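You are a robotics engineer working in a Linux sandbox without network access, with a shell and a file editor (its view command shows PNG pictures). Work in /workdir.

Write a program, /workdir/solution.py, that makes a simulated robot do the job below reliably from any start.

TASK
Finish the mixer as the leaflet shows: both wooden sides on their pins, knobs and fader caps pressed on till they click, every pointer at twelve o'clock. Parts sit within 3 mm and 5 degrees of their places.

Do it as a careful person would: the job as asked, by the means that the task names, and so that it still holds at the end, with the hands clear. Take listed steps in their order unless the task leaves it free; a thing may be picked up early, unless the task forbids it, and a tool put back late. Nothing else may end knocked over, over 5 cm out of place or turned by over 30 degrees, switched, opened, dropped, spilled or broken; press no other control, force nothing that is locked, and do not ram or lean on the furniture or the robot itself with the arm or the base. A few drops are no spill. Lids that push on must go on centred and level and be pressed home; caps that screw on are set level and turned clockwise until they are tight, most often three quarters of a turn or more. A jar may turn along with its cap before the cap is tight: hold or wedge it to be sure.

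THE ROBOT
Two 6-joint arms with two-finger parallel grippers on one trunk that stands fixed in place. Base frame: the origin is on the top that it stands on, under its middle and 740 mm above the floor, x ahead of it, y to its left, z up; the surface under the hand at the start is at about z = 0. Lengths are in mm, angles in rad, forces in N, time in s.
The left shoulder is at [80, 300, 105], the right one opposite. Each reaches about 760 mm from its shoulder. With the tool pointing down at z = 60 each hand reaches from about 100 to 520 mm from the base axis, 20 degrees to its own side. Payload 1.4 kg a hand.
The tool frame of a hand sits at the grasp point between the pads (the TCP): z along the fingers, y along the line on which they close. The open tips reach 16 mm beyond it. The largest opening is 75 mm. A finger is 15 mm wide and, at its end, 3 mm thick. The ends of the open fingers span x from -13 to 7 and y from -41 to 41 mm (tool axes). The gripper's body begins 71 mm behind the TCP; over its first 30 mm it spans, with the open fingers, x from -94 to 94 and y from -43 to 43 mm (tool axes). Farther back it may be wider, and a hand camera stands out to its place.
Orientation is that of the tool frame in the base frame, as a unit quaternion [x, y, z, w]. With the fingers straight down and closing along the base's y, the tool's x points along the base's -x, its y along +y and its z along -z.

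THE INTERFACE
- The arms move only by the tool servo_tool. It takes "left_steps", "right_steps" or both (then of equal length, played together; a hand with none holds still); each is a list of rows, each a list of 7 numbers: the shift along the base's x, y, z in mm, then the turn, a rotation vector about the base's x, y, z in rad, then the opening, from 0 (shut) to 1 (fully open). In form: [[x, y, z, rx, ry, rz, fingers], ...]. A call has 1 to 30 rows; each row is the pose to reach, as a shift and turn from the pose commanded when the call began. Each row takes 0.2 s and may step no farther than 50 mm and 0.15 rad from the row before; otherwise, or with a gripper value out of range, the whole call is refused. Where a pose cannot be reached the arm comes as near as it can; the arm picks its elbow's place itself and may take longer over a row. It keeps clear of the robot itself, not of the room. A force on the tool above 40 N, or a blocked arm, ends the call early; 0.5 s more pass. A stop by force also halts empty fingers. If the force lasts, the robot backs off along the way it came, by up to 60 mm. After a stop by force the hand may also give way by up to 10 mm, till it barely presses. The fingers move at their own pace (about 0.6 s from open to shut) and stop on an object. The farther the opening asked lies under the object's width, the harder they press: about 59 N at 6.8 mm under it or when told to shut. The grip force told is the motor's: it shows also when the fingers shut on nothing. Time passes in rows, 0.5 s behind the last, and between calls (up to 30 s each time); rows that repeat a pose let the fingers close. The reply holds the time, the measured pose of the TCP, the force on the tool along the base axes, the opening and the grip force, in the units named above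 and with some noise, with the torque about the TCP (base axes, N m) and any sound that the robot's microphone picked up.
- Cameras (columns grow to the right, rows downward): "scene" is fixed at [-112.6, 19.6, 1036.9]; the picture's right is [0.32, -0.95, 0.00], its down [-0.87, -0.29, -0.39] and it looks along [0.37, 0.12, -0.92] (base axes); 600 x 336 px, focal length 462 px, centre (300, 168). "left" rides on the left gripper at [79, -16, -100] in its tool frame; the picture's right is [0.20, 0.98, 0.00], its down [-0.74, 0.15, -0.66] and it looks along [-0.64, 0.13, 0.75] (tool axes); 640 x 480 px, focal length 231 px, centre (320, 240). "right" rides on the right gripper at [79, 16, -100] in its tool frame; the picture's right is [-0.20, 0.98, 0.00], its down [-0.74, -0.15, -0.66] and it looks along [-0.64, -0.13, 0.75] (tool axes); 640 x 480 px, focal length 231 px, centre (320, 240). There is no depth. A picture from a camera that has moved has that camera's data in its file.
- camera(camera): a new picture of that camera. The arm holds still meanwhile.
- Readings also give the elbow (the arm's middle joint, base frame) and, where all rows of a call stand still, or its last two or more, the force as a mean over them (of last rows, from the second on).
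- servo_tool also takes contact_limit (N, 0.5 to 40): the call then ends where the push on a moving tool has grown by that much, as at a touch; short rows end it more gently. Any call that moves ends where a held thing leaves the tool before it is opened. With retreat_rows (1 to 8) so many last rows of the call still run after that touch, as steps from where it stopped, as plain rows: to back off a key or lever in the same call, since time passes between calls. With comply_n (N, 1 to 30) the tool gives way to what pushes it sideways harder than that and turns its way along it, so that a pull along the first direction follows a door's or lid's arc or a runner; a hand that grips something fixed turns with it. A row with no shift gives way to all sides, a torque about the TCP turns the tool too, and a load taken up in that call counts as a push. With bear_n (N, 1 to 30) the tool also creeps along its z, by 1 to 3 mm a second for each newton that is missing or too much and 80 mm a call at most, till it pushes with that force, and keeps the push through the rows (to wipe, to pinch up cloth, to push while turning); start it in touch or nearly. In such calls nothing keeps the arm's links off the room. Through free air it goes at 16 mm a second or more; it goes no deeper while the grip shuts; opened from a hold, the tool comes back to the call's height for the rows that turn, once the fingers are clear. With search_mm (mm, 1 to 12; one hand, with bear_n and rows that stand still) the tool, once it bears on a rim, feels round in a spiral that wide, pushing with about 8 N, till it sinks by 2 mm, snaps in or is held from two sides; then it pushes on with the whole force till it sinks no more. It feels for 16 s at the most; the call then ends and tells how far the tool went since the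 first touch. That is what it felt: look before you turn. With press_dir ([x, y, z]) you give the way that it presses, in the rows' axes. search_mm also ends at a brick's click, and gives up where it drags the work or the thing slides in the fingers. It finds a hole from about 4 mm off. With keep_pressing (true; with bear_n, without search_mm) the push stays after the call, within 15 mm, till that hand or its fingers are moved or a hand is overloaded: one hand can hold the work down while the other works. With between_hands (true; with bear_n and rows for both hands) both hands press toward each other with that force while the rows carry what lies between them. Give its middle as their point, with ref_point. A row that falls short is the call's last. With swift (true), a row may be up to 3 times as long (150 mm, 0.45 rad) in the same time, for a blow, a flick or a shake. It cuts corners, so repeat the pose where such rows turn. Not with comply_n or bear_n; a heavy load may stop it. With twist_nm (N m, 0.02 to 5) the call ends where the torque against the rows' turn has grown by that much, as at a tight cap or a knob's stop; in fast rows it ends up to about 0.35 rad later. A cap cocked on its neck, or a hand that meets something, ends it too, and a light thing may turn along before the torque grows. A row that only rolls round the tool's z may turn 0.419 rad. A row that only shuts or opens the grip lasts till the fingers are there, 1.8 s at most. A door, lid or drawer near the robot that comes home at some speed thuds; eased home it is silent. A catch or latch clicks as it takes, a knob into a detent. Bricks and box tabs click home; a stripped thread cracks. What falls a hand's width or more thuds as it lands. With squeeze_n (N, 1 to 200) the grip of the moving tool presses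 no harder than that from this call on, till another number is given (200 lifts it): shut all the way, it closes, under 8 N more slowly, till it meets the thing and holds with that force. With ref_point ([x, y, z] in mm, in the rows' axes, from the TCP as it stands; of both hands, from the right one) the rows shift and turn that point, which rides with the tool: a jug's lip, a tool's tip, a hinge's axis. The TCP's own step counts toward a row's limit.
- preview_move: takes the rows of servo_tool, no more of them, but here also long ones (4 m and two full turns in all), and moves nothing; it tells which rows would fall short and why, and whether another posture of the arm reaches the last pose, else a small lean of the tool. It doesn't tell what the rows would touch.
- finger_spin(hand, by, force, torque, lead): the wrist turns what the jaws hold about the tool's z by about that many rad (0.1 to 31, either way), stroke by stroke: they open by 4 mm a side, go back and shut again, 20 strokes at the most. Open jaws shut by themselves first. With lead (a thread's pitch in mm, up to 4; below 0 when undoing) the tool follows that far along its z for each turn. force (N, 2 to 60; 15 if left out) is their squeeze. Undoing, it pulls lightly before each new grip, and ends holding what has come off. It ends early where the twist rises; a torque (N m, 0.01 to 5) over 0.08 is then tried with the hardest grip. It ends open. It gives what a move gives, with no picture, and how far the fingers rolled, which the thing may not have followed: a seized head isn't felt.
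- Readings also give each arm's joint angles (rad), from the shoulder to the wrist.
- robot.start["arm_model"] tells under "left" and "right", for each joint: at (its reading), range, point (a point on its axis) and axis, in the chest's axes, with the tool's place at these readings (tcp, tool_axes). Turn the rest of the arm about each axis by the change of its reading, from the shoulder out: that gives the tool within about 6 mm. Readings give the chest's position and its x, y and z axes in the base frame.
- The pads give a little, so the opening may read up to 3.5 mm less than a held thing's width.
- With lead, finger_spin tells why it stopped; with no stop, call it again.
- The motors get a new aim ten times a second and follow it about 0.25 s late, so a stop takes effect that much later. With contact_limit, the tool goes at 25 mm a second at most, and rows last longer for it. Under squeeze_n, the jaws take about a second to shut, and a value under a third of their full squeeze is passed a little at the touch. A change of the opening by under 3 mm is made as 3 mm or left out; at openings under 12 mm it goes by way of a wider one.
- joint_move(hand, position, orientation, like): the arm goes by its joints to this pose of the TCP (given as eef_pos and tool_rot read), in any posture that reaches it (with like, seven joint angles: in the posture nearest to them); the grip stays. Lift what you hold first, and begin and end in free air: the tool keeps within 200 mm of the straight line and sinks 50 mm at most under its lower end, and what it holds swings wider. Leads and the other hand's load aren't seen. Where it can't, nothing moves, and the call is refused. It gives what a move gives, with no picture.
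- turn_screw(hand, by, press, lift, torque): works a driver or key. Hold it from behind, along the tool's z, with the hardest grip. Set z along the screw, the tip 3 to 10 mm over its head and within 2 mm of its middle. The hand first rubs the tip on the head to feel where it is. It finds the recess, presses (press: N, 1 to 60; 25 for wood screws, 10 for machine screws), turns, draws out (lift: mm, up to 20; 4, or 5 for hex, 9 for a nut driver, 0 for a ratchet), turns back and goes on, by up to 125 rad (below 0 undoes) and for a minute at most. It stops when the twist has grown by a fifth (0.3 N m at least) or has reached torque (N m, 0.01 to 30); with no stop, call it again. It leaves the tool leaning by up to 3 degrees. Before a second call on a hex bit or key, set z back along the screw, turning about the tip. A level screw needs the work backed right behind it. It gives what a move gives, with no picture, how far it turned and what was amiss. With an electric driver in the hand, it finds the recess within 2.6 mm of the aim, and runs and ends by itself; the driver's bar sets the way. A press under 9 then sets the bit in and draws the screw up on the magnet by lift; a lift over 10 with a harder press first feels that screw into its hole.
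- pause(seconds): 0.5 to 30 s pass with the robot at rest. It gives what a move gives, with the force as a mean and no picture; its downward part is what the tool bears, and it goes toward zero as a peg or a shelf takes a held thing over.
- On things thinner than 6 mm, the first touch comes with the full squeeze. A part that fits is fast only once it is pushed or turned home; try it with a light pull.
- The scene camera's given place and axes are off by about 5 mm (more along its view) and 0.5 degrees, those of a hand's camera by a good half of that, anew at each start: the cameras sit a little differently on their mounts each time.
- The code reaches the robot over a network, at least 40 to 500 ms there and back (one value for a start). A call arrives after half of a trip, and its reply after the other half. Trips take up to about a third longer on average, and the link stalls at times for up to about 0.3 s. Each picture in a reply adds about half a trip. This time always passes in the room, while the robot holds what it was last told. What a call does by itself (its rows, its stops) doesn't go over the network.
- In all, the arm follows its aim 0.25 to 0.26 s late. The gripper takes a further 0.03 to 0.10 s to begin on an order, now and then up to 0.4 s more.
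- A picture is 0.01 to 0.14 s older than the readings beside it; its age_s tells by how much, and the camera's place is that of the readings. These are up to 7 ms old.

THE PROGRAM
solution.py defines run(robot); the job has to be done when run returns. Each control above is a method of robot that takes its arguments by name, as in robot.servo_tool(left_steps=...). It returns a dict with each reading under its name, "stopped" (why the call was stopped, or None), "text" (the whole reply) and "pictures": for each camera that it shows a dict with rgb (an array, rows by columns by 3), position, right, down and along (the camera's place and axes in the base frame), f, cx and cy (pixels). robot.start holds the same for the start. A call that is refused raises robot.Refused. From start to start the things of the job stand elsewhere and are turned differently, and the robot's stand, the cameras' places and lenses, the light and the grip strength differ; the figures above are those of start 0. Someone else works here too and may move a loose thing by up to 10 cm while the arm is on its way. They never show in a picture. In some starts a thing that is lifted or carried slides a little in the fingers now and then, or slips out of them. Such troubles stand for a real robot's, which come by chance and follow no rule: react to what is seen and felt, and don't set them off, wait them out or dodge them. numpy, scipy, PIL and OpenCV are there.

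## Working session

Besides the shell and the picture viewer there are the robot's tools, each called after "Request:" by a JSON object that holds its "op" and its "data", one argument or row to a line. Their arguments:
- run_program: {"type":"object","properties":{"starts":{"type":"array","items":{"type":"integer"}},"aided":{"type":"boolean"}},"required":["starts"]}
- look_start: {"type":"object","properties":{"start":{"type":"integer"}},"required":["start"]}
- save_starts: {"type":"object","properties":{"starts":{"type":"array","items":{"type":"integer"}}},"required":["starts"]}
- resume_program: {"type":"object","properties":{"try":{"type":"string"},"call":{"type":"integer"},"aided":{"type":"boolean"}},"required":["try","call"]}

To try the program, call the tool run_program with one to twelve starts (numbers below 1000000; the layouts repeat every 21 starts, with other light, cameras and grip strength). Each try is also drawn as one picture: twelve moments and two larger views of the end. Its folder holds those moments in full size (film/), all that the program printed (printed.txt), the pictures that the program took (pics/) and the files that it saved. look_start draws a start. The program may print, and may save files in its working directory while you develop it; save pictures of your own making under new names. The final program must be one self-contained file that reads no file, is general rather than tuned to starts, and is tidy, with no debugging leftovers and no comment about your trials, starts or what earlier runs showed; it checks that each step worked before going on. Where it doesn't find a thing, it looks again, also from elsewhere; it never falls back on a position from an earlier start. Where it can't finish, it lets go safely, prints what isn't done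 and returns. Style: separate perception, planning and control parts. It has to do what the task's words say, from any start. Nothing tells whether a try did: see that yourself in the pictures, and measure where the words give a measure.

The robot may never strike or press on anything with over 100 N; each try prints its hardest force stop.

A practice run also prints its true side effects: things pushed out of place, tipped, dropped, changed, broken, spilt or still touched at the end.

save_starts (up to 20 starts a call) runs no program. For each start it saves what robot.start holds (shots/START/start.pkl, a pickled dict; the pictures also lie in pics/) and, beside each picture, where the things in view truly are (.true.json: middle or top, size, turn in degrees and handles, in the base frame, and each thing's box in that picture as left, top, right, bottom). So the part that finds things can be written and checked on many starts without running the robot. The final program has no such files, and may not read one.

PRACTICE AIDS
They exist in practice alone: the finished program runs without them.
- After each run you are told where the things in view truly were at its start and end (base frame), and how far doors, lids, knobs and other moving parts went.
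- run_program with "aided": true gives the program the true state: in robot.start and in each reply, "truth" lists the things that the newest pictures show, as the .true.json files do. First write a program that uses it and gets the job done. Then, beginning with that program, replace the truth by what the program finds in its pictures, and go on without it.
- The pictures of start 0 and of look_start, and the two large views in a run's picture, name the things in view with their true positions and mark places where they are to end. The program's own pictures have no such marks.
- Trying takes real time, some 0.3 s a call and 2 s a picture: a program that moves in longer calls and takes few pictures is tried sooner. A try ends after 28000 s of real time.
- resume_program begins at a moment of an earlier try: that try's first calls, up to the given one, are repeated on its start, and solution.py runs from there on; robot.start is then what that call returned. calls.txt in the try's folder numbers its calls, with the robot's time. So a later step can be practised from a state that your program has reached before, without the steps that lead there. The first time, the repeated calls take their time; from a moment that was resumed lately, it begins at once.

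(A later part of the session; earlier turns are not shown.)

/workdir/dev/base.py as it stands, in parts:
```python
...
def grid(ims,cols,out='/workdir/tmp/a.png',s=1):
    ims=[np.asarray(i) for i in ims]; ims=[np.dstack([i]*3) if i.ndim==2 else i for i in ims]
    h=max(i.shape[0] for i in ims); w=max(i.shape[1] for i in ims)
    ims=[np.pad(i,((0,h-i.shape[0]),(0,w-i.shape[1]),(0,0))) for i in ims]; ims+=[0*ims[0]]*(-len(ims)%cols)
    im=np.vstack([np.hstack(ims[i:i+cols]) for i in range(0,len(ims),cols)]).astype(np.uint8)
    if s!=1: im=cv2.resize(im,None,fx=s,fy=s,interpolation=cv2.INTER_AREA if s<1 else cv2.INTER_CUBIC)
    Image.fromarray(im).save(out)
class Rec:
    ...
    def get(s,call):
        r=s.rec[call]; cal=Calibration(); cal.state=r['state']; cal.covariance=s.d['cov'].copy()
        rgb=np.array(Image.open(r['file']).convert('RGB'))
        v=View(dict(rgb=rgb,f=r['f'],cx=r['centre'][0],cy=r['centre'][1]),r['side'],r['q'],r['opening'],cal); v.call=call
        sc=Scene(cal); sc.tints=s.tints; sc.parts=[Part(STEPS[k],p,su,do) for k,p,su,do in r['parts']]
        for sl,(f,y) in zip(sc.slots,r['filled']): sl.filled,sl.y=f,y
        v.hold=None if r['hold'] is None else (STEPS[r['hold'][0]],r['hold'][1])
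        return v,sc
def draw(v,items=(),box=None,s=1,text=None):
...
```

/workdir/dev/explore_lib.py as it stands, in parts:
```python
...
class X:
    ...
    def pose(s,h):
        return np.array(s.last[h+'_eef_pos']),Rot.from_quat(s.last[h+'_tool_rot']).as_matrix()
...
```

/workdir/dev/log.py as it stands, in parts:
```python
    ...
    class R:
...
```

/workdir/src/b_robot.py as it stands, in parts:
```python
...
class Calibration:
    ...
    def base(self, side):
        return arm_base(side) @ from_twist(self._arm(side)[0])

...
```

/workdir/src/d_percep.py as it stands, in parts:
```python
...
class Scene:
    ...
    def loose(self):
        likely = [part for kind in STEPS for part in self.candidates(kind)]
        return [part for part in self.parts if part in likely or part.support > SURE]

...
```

```bash
cd /workdir && cat src/g_job.py; cat dev/log.py; cat dev/build.sh
```

```text
# =============================================================================
# The job
# =============================================================================

NUDGES = np.vstack([np.zeros((2, 2)), ring(1.5, 0, 6)[[0, 3, 1, 4, 2, 5], :2]])
PRESS_FORCES = (14, 20, 27)
MOST_ASKEW = rad(4.2)


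class Job:
    """Surveys the table, then brings the parts to their slots in the leaflet's order."""

    def __init__(self, robot):
        self.calibration = Calibration()
        self.scene = Scene(self.calibration)
        self.planner = Planner(self.scene)
        self.arms = {side: Arm(robot, name, self.calibration) for name, side in SIDES.items()}
        self.arm = self.arms[SIDES["left"]]
        self.hold = None
        self.face_views = []        # (view, the faceplate's pose in its camera's frame)

    # ---- Getting about ----

    @property
    def load(self):
        return self.hold.points if self.hold else NO_LOAD

    def route(self, goal, opening=None):
        return self.planner.route(self.arm.side, self.arm.q, goal, opening or self.arm.opening, self.load)

    def climb(self, tool):
        """Waypoints from just over a tool pose up to where the hand and its load can travel."""
        rise = CARRY_HEIGHT - (apply(tool, self.load)[:, Z].min() if self.hold else tool[Z, 3] - FINGERTIP)
        return self.planner.climb(self.arm.side, tool, max(rise, 51), self.arm.opening, self.load)

    def park(self):
        self.arm.move(self.route(parked(self.arm.side)))

    def use(self, side):
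        if side != self.arm.side:
            self.park()
            self.arm = self.arms[side]

    def view_from(self, q):
        self.arm.settle(self.route(q), grip=0)
        return self.arm.look()

    # ---- Looking ----

    def survey(self):
        """Find the mixer, calibrate the arms on it, and map the parts and the clutter."""
        for arm in self.arms.values():
            arm.move([ring_posture(arm.q[0], *HIGH_RING[1:4]), parked(arm.side)], grip=0)
        high, low, near = {}, {}, {}
        for side, arm in self.arms.items():
            for views, sweep in ((high, HIGH_RING), (low, LOW_RING), (near, NEAR_RING)):
                views[side] = []
                for q in sweep_postures(side, *sweep):
                    arm.settle(q)
                    views[side].append(arm.look())
            arm.move(parked(side))
        mixer = find_mixer(sum([*low.values(), *high.values()], []))
        if mixer is None:
            raise Fault("the mixer was not found")
        self.calibration.set_mixer(mixer)
        log("mixer", mixer[:2, 3], np.degrees(yaw_of(mixer)))  #DBG
        self.planner.sides = [side for side in self.arms if self.calibrate(side)]
        if not self.planner.sides:
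            raise Fault("no arm could be calibrated")
        sweeps = [views[side] for side in self.planner.sides for views in (high, low)]
        others = sum(near.values(), []) + [view for view, _ in self.face_views]
        views = sum(sweeps, []) + [view for view in others if view.side in self.planner.sides]
        for view in views:
            view.locate(self.calibration)
        self.scene.tints = {side: table_tint(low[side]) for side in self.planner.sides}
        for view in views:
            self.scene.note_parts(view)
        pairs = [pair for sweep in sweeps for pair in zip(sweep, sweep[1:])]
        self.scene.map_clutter(np.vstack([stereo_points(*pair) for pair in pairs]), views)
        log("sides", self.planner.sides, "parts", [len(self.scene.candidates(k)) for k in STEPS], len(self.scene.parts))  #DBG

    def calibrate(self, side):
        """Look at the faceplate from many postures. True if enough of the views showed it."""
        fixes = 0
        scores = []  #DBG
        for q in self.planner.calibration_postures(side):
            self.use(side)
            view, face = self.view_from(q), self.calibration.face()
            fix = track_face(view, face)
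            if fix.score < 60 or not fixes:
                fix = better_fix(fix, search_face(view, face, 60, rad(np.arange(-10, 11, 2)), rad(np.linspace(-5, 5, 5))))
            scores.append(round(fix.score))  #DBG
            if fix.score > 25:
                self.face_views.append((view, self.calibration.note_face(side, view.q, fix.pose, fix.covariance)))
                fixes += 1
        log("calibrated", side, scores)  #DBG
        return fixes >= 4

    def read_face(self, view):
        """The faceplate's pose in the base frame as this view has it; the mixer may have been moved."""
        face = self.calibration.face()
        fix = better_fix(track_face(view, face), search_face(view, face, 130, rad(np.arange(-45, 46, 3)), [0]))
        offset = invert(face) @ view.pose @ fix.pose
        log("  face", round(fix.score), tw(offset))  #DBG
        if fix.score < 18:
            raise Fault("the faceplate was not recognised")
        if norm(offset[:2, 3]) > 6 or abs(yaw_of(offset)) > rad(2.5):
            self.calibration.set_mixer(face @ offset)
        seen = self.calibration.note_face(view.side, view.q, fix.pose, fix.covariance)
        view.locate(self.calibration)
        return view.pose @ seen

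    def sight(self, part):
        """Bring a loose part up to date from a new view. Returns how its pose has changed."""
        view, expected = self.arm.look(), part.pose
        guesses = [part.pose] if part in self.scene.note_parts(view, part) else []
        guesses += [expected] if part.kind is not SIDE_PANEL else []
        pose = next((pose for pose in (recognise(view, part.kind, guess) for guess in guesses) if pose is not None), None)
        if pose is None:
            self.scene.doubt(part)
            raise Fault("it is not where it was seen")
        period = part.kind.period
        part.pose = pose @ turn(Z, np.round(yaw_of(invert(pose) @ expected) / period) * period)
        return invert(expected) @ part.pose

    def look_around(self, kind):
        """Search the table until enough parts of a kind are known."""
        for sweep in (LOW_RING, NEAR_RING, None, HIGH_RING):
            for side in sorted(self.planner.sides, key=lambda side: side != self.arm.side):
                self.use(side)
                for q in sweep_postures(side, *sweep) if sweep else self.planner.calibration_postures(side):
                    self.scene.note_parts(self.view_from(q))
                    if len(self.scene.candidates(kind, SURE)) == len(self.scene.open_slots(kind)):
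                        return

    def find_levers(self, kind):
        for slot in self.scene.open_slots(kind):
            slot.y = find_lever([(view, view.pose @ seen) for view, seen in self.face_views], slot.x)
        log("levers", [round(slot.y, 1) for slot in self.scene.open_slots(kind)])  #DBG

    # ---- Taking a part ----

    def inspect(self, move):
        """Look at the move's part from above, and plan the move again on what that shows."""
        self.use(move.side)
        with self.planner.attempt(move.side, move.part.pose @ move.grasp):
            self.arm.settle(self.route(self.planner.lookout(move), move.opening), move.opening)
            change = self.sight(move.part)
        log("  hover", tw(change))  #DBG
        return self.planner.next_move([move.part], [move.slot], move.side)

    def approach(self, move):
        """Bring the open fingers just over the part, and find its exact pose from there."""
        arm, planned = self.arm, move.part.pose @ move.grasp
        descent = self.climb(planned)[::-1]
        with self.planner.attempt(move.side, planned):
            arm.move(self.route(descent[0], move.opening), move.opening)
            if not arm.can_reach(np.array([*descent, arm.joints(planned, -4)])):
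                raise Fault("the robot's body is in the way")
            arm.settle(descent)
            change = self.sight(move.part)
        log("  close", 1, tw(change))  #DBG
        if norm(change[:2, 3]) > 8 or abs(yaw_of(change)) > rad(20):
            raise Fault("it has moved")

    def grip(self, move, part_pose):
        """Close the fingers on a part. They centre it; the other ways it stays as it stood."""
        arm, kind = self.arm, move.kind
        error = to_twist(invert(part_pose) @ arm.tool @ invert(move.grasp)) * [1, 0, 0, 0, 1, 1] * (kind is SIDE_PANEL)
        arm.set_grip(0)
        log("  grip", arm.opening)  #DBG
        if not 2 * kind.half[X] - 4 < arm.opening < np.ptp(apply(invert(move.grasp), kind.corners)[:, Y]) + 2.5:
            arm.set_grip(move.opening)
            raise Fault("it was not gripped")
        self.hold = Hold(move, self.calibration, invert(from_twist(error) @ move.grasp))

    def pick(self, move):
        arm, part, kind = self.arm, move.part, move.kind
        self.approach(move)
        tool = part.pose @ move.grasp
        with self.planner.attempt(move.side, tool):
            if self.planner.pick_costs(move.side, part)[move.choice] == np.inf:
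                raise Fault("there is no room for the fingers")
            height = arm.lower(tool, np.linspace(22, 0, 8)) if kind is SIDE_PANEL else arm.touch_down(tool)
            log("  down", tw(invert(tool) @ arm.tool), "h", round(height, 1))  #DBG
            if height > 7:
                raise Fault("the fingers landed on something")
            if kind is not SIDE_PANEL:
                self.calibration.note_touch(arm.side, arm.q, invert(move.grasp)[:3, 3], 0, 1.5)
            self.grip(move, part.pose)
        self.scene.parts = [other for other in self.scene.parts if other is not part]
        arm.move(self.climb(tool))

    def release(self, opening):
        self.arm.set_grip(opening)
        self.hold = None

    def put_down(self, place):
        move, arm = self.hold.move, self.arm
        tool = place @ move.grasp
        descent = self.climb(tool)[::-1]
        with self.planner.attempt(move.side, tool):
            arm.settle(self.route(descent[0]) + descent)
            height = arm.touch_down(tool)
            log("  put down", place[:2, 3], round(height, 1))  #DBG
            if height > 11:
                raise Fault("the place to put it down is not free")
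        self.release(move.opening)
        self.scene.parts.append(Part(move.kind, place, 4.0, 300.0))
        arm.move(self.climb(tool))

    # ---- Fitting a part ----

    def line_up(self, place):
        """Hover with the part over a place on the faceplate. Returns the tool pose that would put it there."""
        tool = self.calibration.face() @ place @ invert(self.hold.in_tool)
        for _ in range(3):
            self.arm.settle(self.arm.joints(tool, LINE_UP_HEIGHT))
            view = self.arm.look()
            face = self.read_face(view)
            self.hold.follow(view)
            tool = face @ place @ invert(self.hold.in_tool)
            error = to_twist(invert(shift(z=LINE_UP_HEIGHT) @ tool) @ self.arm.tool)
            log("  lined up", tw(from_twist(error)))  #DBG
            if norm(error[3:]) < 4.5 and norm(error[:3]) < rad(3):
                return tool
        raise Fault("it could not be lined up")

    def engage(self, place):
        """Start the part on its pins, shaft or lever. Returns the tool pose at which it will be home.

        Where it lands beside them, it pecks round the place, each time allowing for how far the arm was off.
        """
        arm, kind = self.arm, self.hold.kind
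        for spread in (1.0, 1.5, 1.0):
            tool, start = self.line_up(place), LINE_UP_HEIGHT - 2
            if kind is SIDE_PANEL:
                start, outward = -12, self.calibration.face()[:3, X] * 2 * np.sign(place[X, 3])
                if arm.lower(shift(*outward) @ tool, np.linspace(19, start, 9)) > start + 5:
                    log("  caught on the edge")  #DBG
                    continue
            entry, drift = kind.entry, np.zeros(2)
            for nudge in spread * NUDGES:
                aim = shift(*nudge - drift, entry) @ tool
                landed = arm.peck(aim, self.hold.in_tool[:3, 3], start - entry)
                log("  engage", nudge, round(landed[Z], 1), drift, landed[:2] - drift)  #DBG
                if landed[Z] < -4:
                    return shift(*nudge - drift + landed[:2], kind.seat) @ tool
                if landed[Z] > 10:
                    raise Fault("something is in its way")
                if kind is not SIDE_PANEL and abs(landed[Z]) > 2.5:
                    self.hold.deepen(landed[Z])
                    break
                entry += max(landed[Z], 0)
                start, drift = entry + 7, np.clip(0.4 * drift + 0.6 * landed[:2], -3, 3)
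        raise Fault("it would not go on")

    def click_home(self, seated):
        """Push the held knob or cap onto its seat, harder each time, until it clicks; then let go."""
        arm, point = self.arm, self.hold.in_tool[:3, 3]
        for force in PRESS_FORCES:
            arm.press(seated, point, force)
            if arm.clicked:
                self.calibration.note_touch(arm.side, arm.q, point, FACE_HEIGHT + self.hold.kind.seat, 0.6)
                self.release(arm.opening + 10)
                return True
        raise Fault("it would not click")

    def slide_home(self, seated):
        """Let the held side down as far as the fingers can go, then press on its top. True if that is level as it should be."""
        arm, move = self.arm, self.hold.move
        top = seated @ self.hold.in_tool @ shift(z=SIDE_GRIP) @ move.grasp
        arm.lower(seated, np.linspace(13, 5, 5))
        log("  lowered", tw(invert(seated) @ arm.tool))  #DBG
        self.release(arm.opening + 10)
        arm.move(arm.joints(top, [0, 10, 20]))
        arm.set_grip(0)
        arm.lower(top, np.linspace(17, -2, 8))
        arm.press(top, [0, 0, FINGERTIP], PRESS_FORCES[0])
        height = arm.tool[Z, 3] - top[Z, 3]
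        log("  top", round(height, 1))  #DBG
        return abs(height) < 4

    def check(self, move, place, seated):
        """Look at a part that was fitted. Returns its pose in the base frame, and how far it is turned."""
        arm = self.arm
        arm.settle(arm.joints(seated, np.linspace(arm.tool[Z, 3] - seated[Z, 3], 32, 4)[1:]))
        view = arm.look()
        face = self.read_face(view)
        self.face_views.append((view, invert(view.pose) @ face))
        home = face @ place @ shift(z=move.kind.seat)
        pose, share = fit_standing(view, move.kind, home)
        log("  check", round(share, 2), tw(invert(home) @ pose))  #DBG
        return pose, yaw_of(invert(home) @ pose)

    def take_off(self, move, pose):
        """Grip a part that sits wrongly on the mixer and draw it off."""
        arm, tool = self.arm, pose @ move.grasp
        arm.set_grip(2 * move.kind.half[X] + 11)
        arm.lower(tool, np.linspace(27, 5 if move.kind is SIDE_PANEL else 0.5, 9))
        self.grip(move, pose)
        for angle in rad([3, 5, 8, 11]):
            if arm.clicked:
                arm.rock(pose, angle)
        if arm.clicked:
            self.release(arm.opening + 10)
            raise Fault("it sits askew and would not come off")
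        move.slot.filled = False
        arm.move(self.climb(tool))

    def fit(self, move):
        """Put the held part on its slot; if the check finds it wrong, take it off and start again."""
        arm, slot, kind = self.arm, move.slot, move.kind
        place = shift(slot.x, slot.y) @ turn(Z, move.flip)
        test = kind.colour == "red" and len(self.scene.open_slots(kind)) == 3 and "truth" in arm.robot.start  #DBG
        for tries_left in (2, 1, 0):
            if not self.hold.measure(arm.look()):
                raise Fault("it was not seen in the fingers")
            arm.move(self.route(self.climb(self.calibration.face() @ place @ shift(z=kind.seat) @ move.grasp)[-1]))
            arm.clicked = False
            seated = self.engage(place)
            if test and tries_left == 2: seated = self.engage(place @ turn(Z, rad(9)))  #DBG
            slot.filled = home = self.slide_home(seated) if kind is SIDE_PANEL else self.click_home(seated)
            pose, error = self.check(move, place, seated)
            if home and abs(error) < MOST_ASKEW or not tries_left:
                break
            self.take_off(move, pose)
        arm.move(self.climb(seated)[1:])

    # ---- The leaflet's steps ----

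    def recover(self):
        """Get the hand empty and up in free air."""
        arm = self.arm
        for _ in range(4):
            if self.hold and arm.opening < 2 * self.hold.kind.half[X] - 5:
                log("  lost it", arm.tool[:3, 3].round())  #DBG
                self.hold = None
                arm.look()  #DBG
            try:
                if arm.tool[Z, 3] < 110:
                    arm.move(self.climb(arm.tool))
                if self.hold:
                    self.put_down(self.planner.place_to_rest(self.hold.move))
                return
            except Fault as fault:
                print(f"While backing off: {fault}")
        if self.hold:
            raise Fault("the part in the hand could not be put down")

    def complete(self, kind):
        """Fill the slots of one kind of part."""
        if kind.form == "cap":
            self.find_levers(kind)
        searches = 0
        for _ in range(4 * len(kind.places) + 8):
            parts, slots = self.scene.candidates(kind, 0 if searches else SURE), self.scene.open_slots(kind)
            if not slots:
                return
            try:
                move = self.planner.next_move(parts, slots, self.arm.side) if parts else None
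                if move is None:
                    if searches == 2:
                        return
                    searches += 1
                    log("looking around for", kind.name)  #DBG
                    self.look_around(kind)
                    continue
                log(kind.name, describe(move), self.arm.reply["clock"])  #DBG
                move = self.inspect(move)
                if move and move.side == self.arm.side:
                    log("  ->", describe(move))  #DBG
                    self.pick(move)
                    if move.place is None:
                        self.fit(move)
                    else:
                        self.put_down(move.place)
            except Fault as fault:
                print(f"{kind.name}: {fault}")
                self.recover()


def run(robot):
    job = Job(robot)
    start_log(job, robot)  #DBG
    try:
        job.survey()
        for kind in STEPS:
            job.complete(kind)
        job.park()
    except Fault as fault:
        print(f"Stopped: {fault}")
    finally: end_log(job)  #DBG
    missing = [slot.kind.name for slot in job.scene.slots if not slot.filled]
    print("Not fitted: " + ", ".join(missing) if missing else "The mixer is finished.")


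import pickle,traceback
np.set_printoptions(precision=1,suppress=True,linewidth=170)
LOG=[]; REC=[]; PICS=[0]
def log(*a):
    t=" ".join(str(x) for x in a); LOG.append(f"{PICS[0]:03d} {t}")
def tw(p): return (to_twist(p)*[57.3,57.3,57.3,1,1,1]).round(1)+0
def describe(m): return f"{'L' if m.side>0 else 'R'} at {m.part.pose[:2,3].round()} pitch {np.degrees(np.arcsin(-m.grasp[Z,X])):.0f} open {m.opening:.0f} cost {m.cost:.1f} slot {m.slot.x:.0f} {'RELAY' if m.place is not None else ''}"
def start_log(job,robot):
    global print
    pr=print
    def print(*a): log("!!",*a); pr(*a)
    def counted(f):
        def g(**k):
            PICS[0]+=1; return f(**k)
        return g
    class R:
        Refused=robot.Refused; start=robot.start
        servo_tool=staticmethod(counted(robot.servo_tool)); camera=staticmethod(counted(robot.camera)); preview_move=staticmethod(counted(robot.preview_move))
    for a in job.arms.values(): a.robot=R
    look=Arm.look
    def rec(self):
        v=look(self); h=job.hold
        REC.append(dict(call=PICS[0],side=v.side,q=v.q,opening=v.opening,f=v.focal,centre=v.centre,state=job.calibration.state.copy(),hold=None if h is None else (STEPS.index(h.kind),h.in_camera.copy()),
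                        parts=[(STEPS.index(p.kind),p.pose,p.support,p.doubt) for p in job.scene.parts],filled=[(s.filled,s.y) for s in job.scene.slots]))
        return v
    Arm.look=rec
def end_log(job):
    log("end",job.arm.reply["clock"],traceback.format_exc()[-1500:])
    open("log.txt","w").write("\n".join(LOG)+"\n")
    pickle.dump(dict(rec=REC,tints=job.scene.tints,cov=job.calibration.covariance,clutter=np.packbits(job.scene.clutter==0),sides=job.planner.sides),open("rec.pkl","wb"))
def remarks(reply): return " | ".join(l for l in reply["text"].split("\n") if not l.startswith(("left_","right_","clock","chest")))[:300]
#!/bin/bash
cd /workdir
if [ "$1" = final ]; then cat src/[a-g]_*.py | grep -v '#DBG' > solution.py; else cat src/[a-g]_*.py dev/log.py > solution.py; fi
python3 -c "
import solution" && wc -l solution.py
```

```bash
cd /workdir && ls runs | tail -12 && cat dev/base.py && cat tmp/r1.py && cat tmp/v6.py && grep -n -m 70 "" runs/023_start43/log.txt | cut -c1-200
```

```text
021_start0
021_start13
021_start43
021_start5
021_start58
021_start9
022_start0
022_start13
022_start43
022_start58
023_start43
023_start58
import glob
for _f in sorted(glob.glob('/workdir/src/[a-f]*_*.py')): exec(compile(open(_f).read(),_f,'exec'))
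import pickle,time,sys
log=lambda *a:None
tw=lambda p:(to_twist(p)*[57.3,57.3,57.3,1,1,1]).round(1)+0
np.set_printoptions(precision=2,suppress=True,linewidth=170)
from PIL import Image
def load(run):
    views,truth,st,cov=pickle.load(open(f'/workdir/runs/{run}/survey.pkl','rb')); cal=Calibration(); cal.state,cal.covariance=st,cov
    out=[]
    for tag,p,side,q,op in views:
        v=View(p,side,q,op,cal); v.tag=tag; out.append(v)
    return out,truth,cal
def grid(ims,cols,out='/workdir/tmp/a.png',s=1):
    ims=[np.asarray(i) for i in ims]; ims=[np.dstack([i]*3) if i.ndim==2 else i for i in ims]
    h=max(i.shape[0] for i in ims); w=max(i.shape[1] for i in ims)
    ims=[np.pad(i,((0,h-i.shape[0]),(0,w-i.shape[1]),(0,0))) for i in ims]; ims+=[0*ims[0]]*(-len(ims)%cols)
    im=np.vstack([np.hstack(ims[i:i+cols]) for i in range(0,len(ims),cols)]).astype(np.uint8)
    if s!=1: im=cv2.resize(im,None,fx=s,fy=s,interpolation=cv2.INTER_AREA if s<1 else cv2.INTER_CUBIC)
    Image.fromarray(im).save(out)
class Rec:
    def __init__(s,run):
        s.run=run; d=pickle.load(open(f'/workdir/runs/{run}/rec.pkl','rb')); s.d=d; s.rec={r['call']:r for r in d['rec']}; s.tints=d['tints']
        for r,f in zip(d['rec'],sorted(glob.glob(f'/workdir/runs/{run}/pics/*.png'),key=lambda f:int(f.split('/')[-1].split('_')[0]))[3:]): r['file']=f
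    def get(s,call):
        r=s.rec[call]; cal=Calibration(); cal.state=r['state']; cal.covariance=s.d['cov'].copy()
        rgb=np.array(Image.open(r['file']).convert('RGB'))
        v=View(dict(rgb=rgb,f=r['f'],cx=r['centre'][0],cy=r['centre'][1]),r['side'],r['q'],r['opening'],cal); v.call=call
        sc=Scene(cal); sc.tints=s.tints; sc.parts=[Part(STEPS[k],p,su,do) for k,p,su,do in r['parts']]
        for sl,(f,y) in zip(sc.slots,r['filled']): sl.filled,sl.y=f,y
        v.hold=None if r['hold'] is None else (STEPS[r['hold'][0]],r['hold'][1])
        return v,sc
def draw(v,items=(),box=None,s=1,text=None):
    im=cv2.resize(v.rgb,None,fx=s,fy=s,interpolation=cv2.INTER_CUBIC)
    for k,p,c in items:
        cv2.polylines(im,[np.int32((v.silhouette(apply(p,k.corners))*s-.5)*8)],True,c,1,cv2.LINE_AA,3)
        if k.form!='side': cv2.polylines(im,[np.int32((v.project(apply(p,marking(k)[0][[0,-1]]))*s-.5)*8)],False,c,1,cv2.LINE_AA,3)
    if box is not None:
        x,y,r=[int(b*s) for b in box]; im=np.pad(im,((r,r),(r,r),(0,0)))[max(y,0):max(y,0)+2*r,max(x,0):max(x,0)+2*r].copy()
    cv2.putText(im,str(text or v.call),(3,14),0,.5,(255,255,0)); return im
exec(open('/workdir/dev/base.py').read())
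def setup(run,call):
    R=Rec(run); call=max(k for k in R.rec if k<=call); v,sc=R.get(call)
    solid=np.unpackbits(R.d['clutter']).reshape(sc.CELLS)>0; sc.clutter=ndimage.distance_transform_edt(~solid)*sc.CELL
    pl=Planner(sc); pl.sides=R.d['sides']; return R,v,sc,pl
def top(sc,paths=()):
    h=(sc.clutter==0).sum(2)*8; im=cv2.applyColorMap(np.clip(h*255/280,0,255).astype(np.uint8).T[::-1],cv2.COLORMAP_TURBO)[...,::-1]; im=cv2.resize(im,None,fx=5,fy=5,interpolation=cv2.INTER_NEAREST)
    px=lambda p:(((np.array(p)[...,:2]-sc.CORNER[:2])/8*5)*[1,-1]+[0,1200]).astype(np.int32)
    cv2.polylines(im,[px(apply(sc.calibration.face(),rectangle(*PLATE_HALF,0)))],True,(255,255,255))
    for p in sc.loose(): cv2.polylines(im,[px(apply(p.pose,rectangle(*p.kind.half[:2],0)))],True,(255,255,0))
    for s in (1,-1): cv2.circle(im,tuple(map(int,px([60,300*s]))),30,(255,255,255))
    for P in paths: cv2.polylines(im,[px(P)],False,(255,0,255))
    return im[150:1050]
exec(open('/workdir/dev/base.py').read())
ims=[]
for a in sys.argv[1:]:
    run,cs=a.split(':'); R=Rec(run)
    for c in map(int,cs.split(',')):
        c=min(R.rec,key=lambda k:abs(k-c)); v,sc=R.get(c); it=[(p.kind,p.pose,(0,255,0)) for p in sc.loose()]
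        if v.hold: it=[(v.hold[0],v.pose@v.hold[1],(255,0,255))]
        x,y=v.project(apply(v.tool,[[0,0,20 if v.hold else 30]]))[0]
        ims.append(draw(v,it,(x,y,55),3))
grid(ims,5)
1:072 mixer [326.6  31.5] -90.33589687104535
2:088 calibrated 1 [132, 91, 115, 123, 113, 85, 115]
3:105 calibrated -1 [143, 60, 94, 79, 140, 103, 111]
4:105   recognise []
5:105 sides [1, -1] parts [2, 4, 4, 1, 4, 1] 47
6:105 walnut side L at [256. 167.] pitch 0 open 27 cost 2.8 slot -114  241.5
7:110   recognise [0.6 0.6 0.6 0.6 0.6]
8:110   hover [ 0.   0.   0.4 -0.2 -4.9  0. ]
9:110   -> L at [251. 167.] pitch 0 open 27 cost 2.3 slot -114 
10:114   recognise []
11:114   recognise [0.6 0.6 0.6 0.6 0.3]
12:114   close 1 [ 0.   0.  -0.1  0.9  1.2  0. ]
13:115   down [ 0.   0.1  0.  -0.4 -0.1 -0.8] h 0.8
14:116   grip 15.3
15:117   heard None stopped stopped in row 3 (left hand): the held thing left the tool; the commanded pose is now the measured one
16:117   text [-0.51, -0.04, 1.74, 1.48, -0.05, 0.48] 0.0 left joints allow a turn about the tool's z of: [2.793, -1.571] | stopped in row 3 (left hand): the held thing left the tool; the commanded po
17:117 !! walnut side: stopped in row 3 (left hand): the held thing left the tool; the commanded pose is now the measured one
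18:117   lost it [229. 167. 158.]
19:118 walnut side R at [ 501. -266.] pitch 12 open 34 cost 19.3 slot 114 RELAY 277.6
20:122   recognise []
21:122   recognise [0.9 0.9 0.9 0.9 0.9]
22:122   hover [ 0.   0.  -0.7  2.3 -0.9  0. ]
23:122   -> R at [ 500. -268.] pitch 12 open 34 cost 18.7 slot 114 RELAY
24:126   recognise []
25:126   recognise [0.9 0.9 0.9 0.9 0.9]
26:126   close 1 [ 0.   0.   0.  -0.5  0.8  0. ]
27:127   down [-0.1 -0.4 -0.4 -1.1 -0.2 -3.8] h 3.9
28:128   grip 15.3
29:132   put down [180. -20.] 3.7
30:134 walnut side R at [180. -20.] pitch 0 open 34 cost 0.2 slot 114  310.8
31:136   recognise [0.8 0.8 0.8 0.8 0.8]
32:136   hover [ 0.   0.  -0.2  1.3  6.6  0. ]
33:136   -> R at [181. -13.] pitch 0 open 34 cost 0.2 slot 114 
34:140 !! walnut side: it is not where it was seen
35:141 looking around for walnut side
36:157 walnut side L at [207. 166.] pitch 0 open 27 cost 3.2 slot -114  357.3
37:160   recognise [0.8 0.8 0.8 0.8 0.8]
38:160   hover [ 0.   0.   0.5 -1.3 -4.1  0. ]
39:160   -> L at [203. 168.] pitch 0 open 34 cost 2.3 slot -114 
40:164   recognise [0.7 0.7 0.7 0.7 0.3]
41:164   close 1 [ 0.   0.  -0.2  0.9  0.8  0. ]
42:165   down [ 0.   0.  -0.4 -0.1 -0.3 -0.8] h 0.8
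43:166   grip 15.3
44:168   hold [0.7] [ 0.   0.1 -0.5  0.3  1.1  0. ]
45:171   face 149 [ 0.2 -0.1 -0.1  0.2 -0.6  0.2]
46:171   hold [0.8] [0.  0.  0.1 0.  0.  0. ]
47:171   lined up [-0.2  0.5 -0.5 -0.2  0.8  2.5]
48:173   engage [0. 0.] -5.8 [0. 0.] [1.  0.7]
49:174   lowered [ 0.1 -0.1  0.2 -0.2 -0.8 -5.9]
50:179   press 14 False [ 0.2 -0.9 -0.2 -2.5 -0.9  1.2] [-0.1, -0.9, 12.4]
51:180   eased [ 0.4 -0.9  0.  -1.7 -1.9  0.1]
52:180   top -0.1
53:182   face 143 [-0.1  0.1 -0.1  0.  -0.1 -0.4]
54:182   check 0.56 [ 0.   0.   1.4 -2.1  0.8  0. ]
55:183 walnut side R at [181. -13.] pitch 0 open 34 cost 3.8 slot 114  404.5
56:187   recognise [1. 1. 1. 1. 1.]
57:187   hover [ 0.   0.  -0.8  1.  -0.1  0. ]
58:187   -> R at [180. -13.] pitch 0 open 34 cost 3.2 slot 114 
59:191   recognise [0.9 0.9 1.  0.9 0.9]
60:191   close 1 [ 0.   0.   0.  -0.4  9.8  0. ]
61:191 !! walnut side: it has moved
62:192 walnut side R at [181. -23.] pitch 0 open 34 cost 3.2 slot 114  421.9
63:194   recognise [0.9 0.9 0.9 0.9 0.9]
64:194   hover [ 0.   0.  -0.1 -0.6 -7.4  0. ]
65:194   -> R at [181. -16.] pitch 0 open 34 cost 3.2 slot 114 
66:198   recognise [0.9 0.9 0.9 0.9 0.9]
67:198   close 1 [0.  0.  0.2 1.3 9.8 0. ]
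68:198 !! walnut side: it has moved
69:199 walnut side R at [180. -25.] pitch 0 open 34 cost 3.2 slot 114  432.2
70:201   recognise [0.9 0.9 0.9 0.9 0.9]
```

```bash
cd /workdir && cat > tmp/v7.py <<'EOF'
exec(open('/workdir/dev/base.py').read())
ims=[]
for a in sys.argv[1:]:
    run,cs=a.split(':'); R=Rec(run)
    for c in map(int,cs.split(',')):
        c=min(R.rec,key=lambda k:abs(k-c)); v,sc=R.get(c); it=[(p.kind,p.pose,(0,255,0)) for p in sc.loose()]
        if v.hold: it=[(v.hold[0],v.pose@v.hold[1],(255,0,255))]
        ims.append(draw(v,it))
grid(ims,3 if len(ims)>4 else 2)
EOF
python3 tmp/v7.py 023_start43:114,118,140,187,191,198; sed -n 70,100p runs/023_start43/log.txt | cut -c1-150
```

```text
201   recognise [0.9 0.9 0.9 0.9 0.9]
201   hover [  0.    0.   -0.1  -1.5 -11.1   0. ]
201   -> R at [182. -14.] pitch 0 open 34 cost 3.2 slot 114 
205   recognise [0.9 0.9 0.9 0.9 0.9]
205   close 1 [ 0.   0.  -0.1  0.8 13.9  0. ]
205 !! walnut side: it has moved
206 walnut side R at [181. -28.] pitch 0 open 34 cost 3.2 slot 114  442.2
208   recognise [0.9 0.9 0.9 0.9 0.9]
208   hover [  0.    0.    0.3  -0.1 -14.9   0. ]
208   -> R at [181. -13.] pitch 0 open 34 cost 3.2 slot 114 
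212   recognise [0.9 0.9 1.  0.9 0.9]
212   close 1 [ 0.   0.  -0.1  0.4 10.4  0. ]
212 !! walnut side: it has moved
213 walnut side R at [181. -24.] pitch 0 open 34 cost 3.2 slot 114  452.2
215   recognise [0.9 0.9 0.9 0.9 0.9]
215   hover [ 0.   0.  -0.1 -1.  -9.6  0. ]
215   -> R at [182. -14.] pitch 0 open 34 cost 3.2 slot 114 
219   recognise [0.9 0.9 0.9 0.9 0.9]
219   close 1 [ 0.   0.  -0.1  0.9 14.9  0. ]
219 !! walnut side: it has moved
220 walnut side R at [181. -29.] pitch 0 open 34 cost 3.2 slot 114  462.4
222   recognise [0.9 0.9 0.9 0.9 0.9]
222   hover [  0.    0.    0.2  -0.7 -14.5   0. ]
222   -> R at [182. -15.] pitch 0 open 34 cost 3.2 slot 114 
226   recognise [0.9 0.9 1.  0.9 0.9]
226   close 1 [ 0.   0.   0.   1.5 14.5  0. ]
226 !! walnut side: it has moved
227 walnut side R at [180. -29.] pitch 0 open 34 cost 3.2 slot 114  472.4
229   recognise [0.9 0.9 0.9 0.9 0.9]
229   hover [  0.    0.    0.   -0.9 -14.8   0. ]
229   -> R at [181. -14.] pitch 0 open 34 cost 3.2 slot 114 
```

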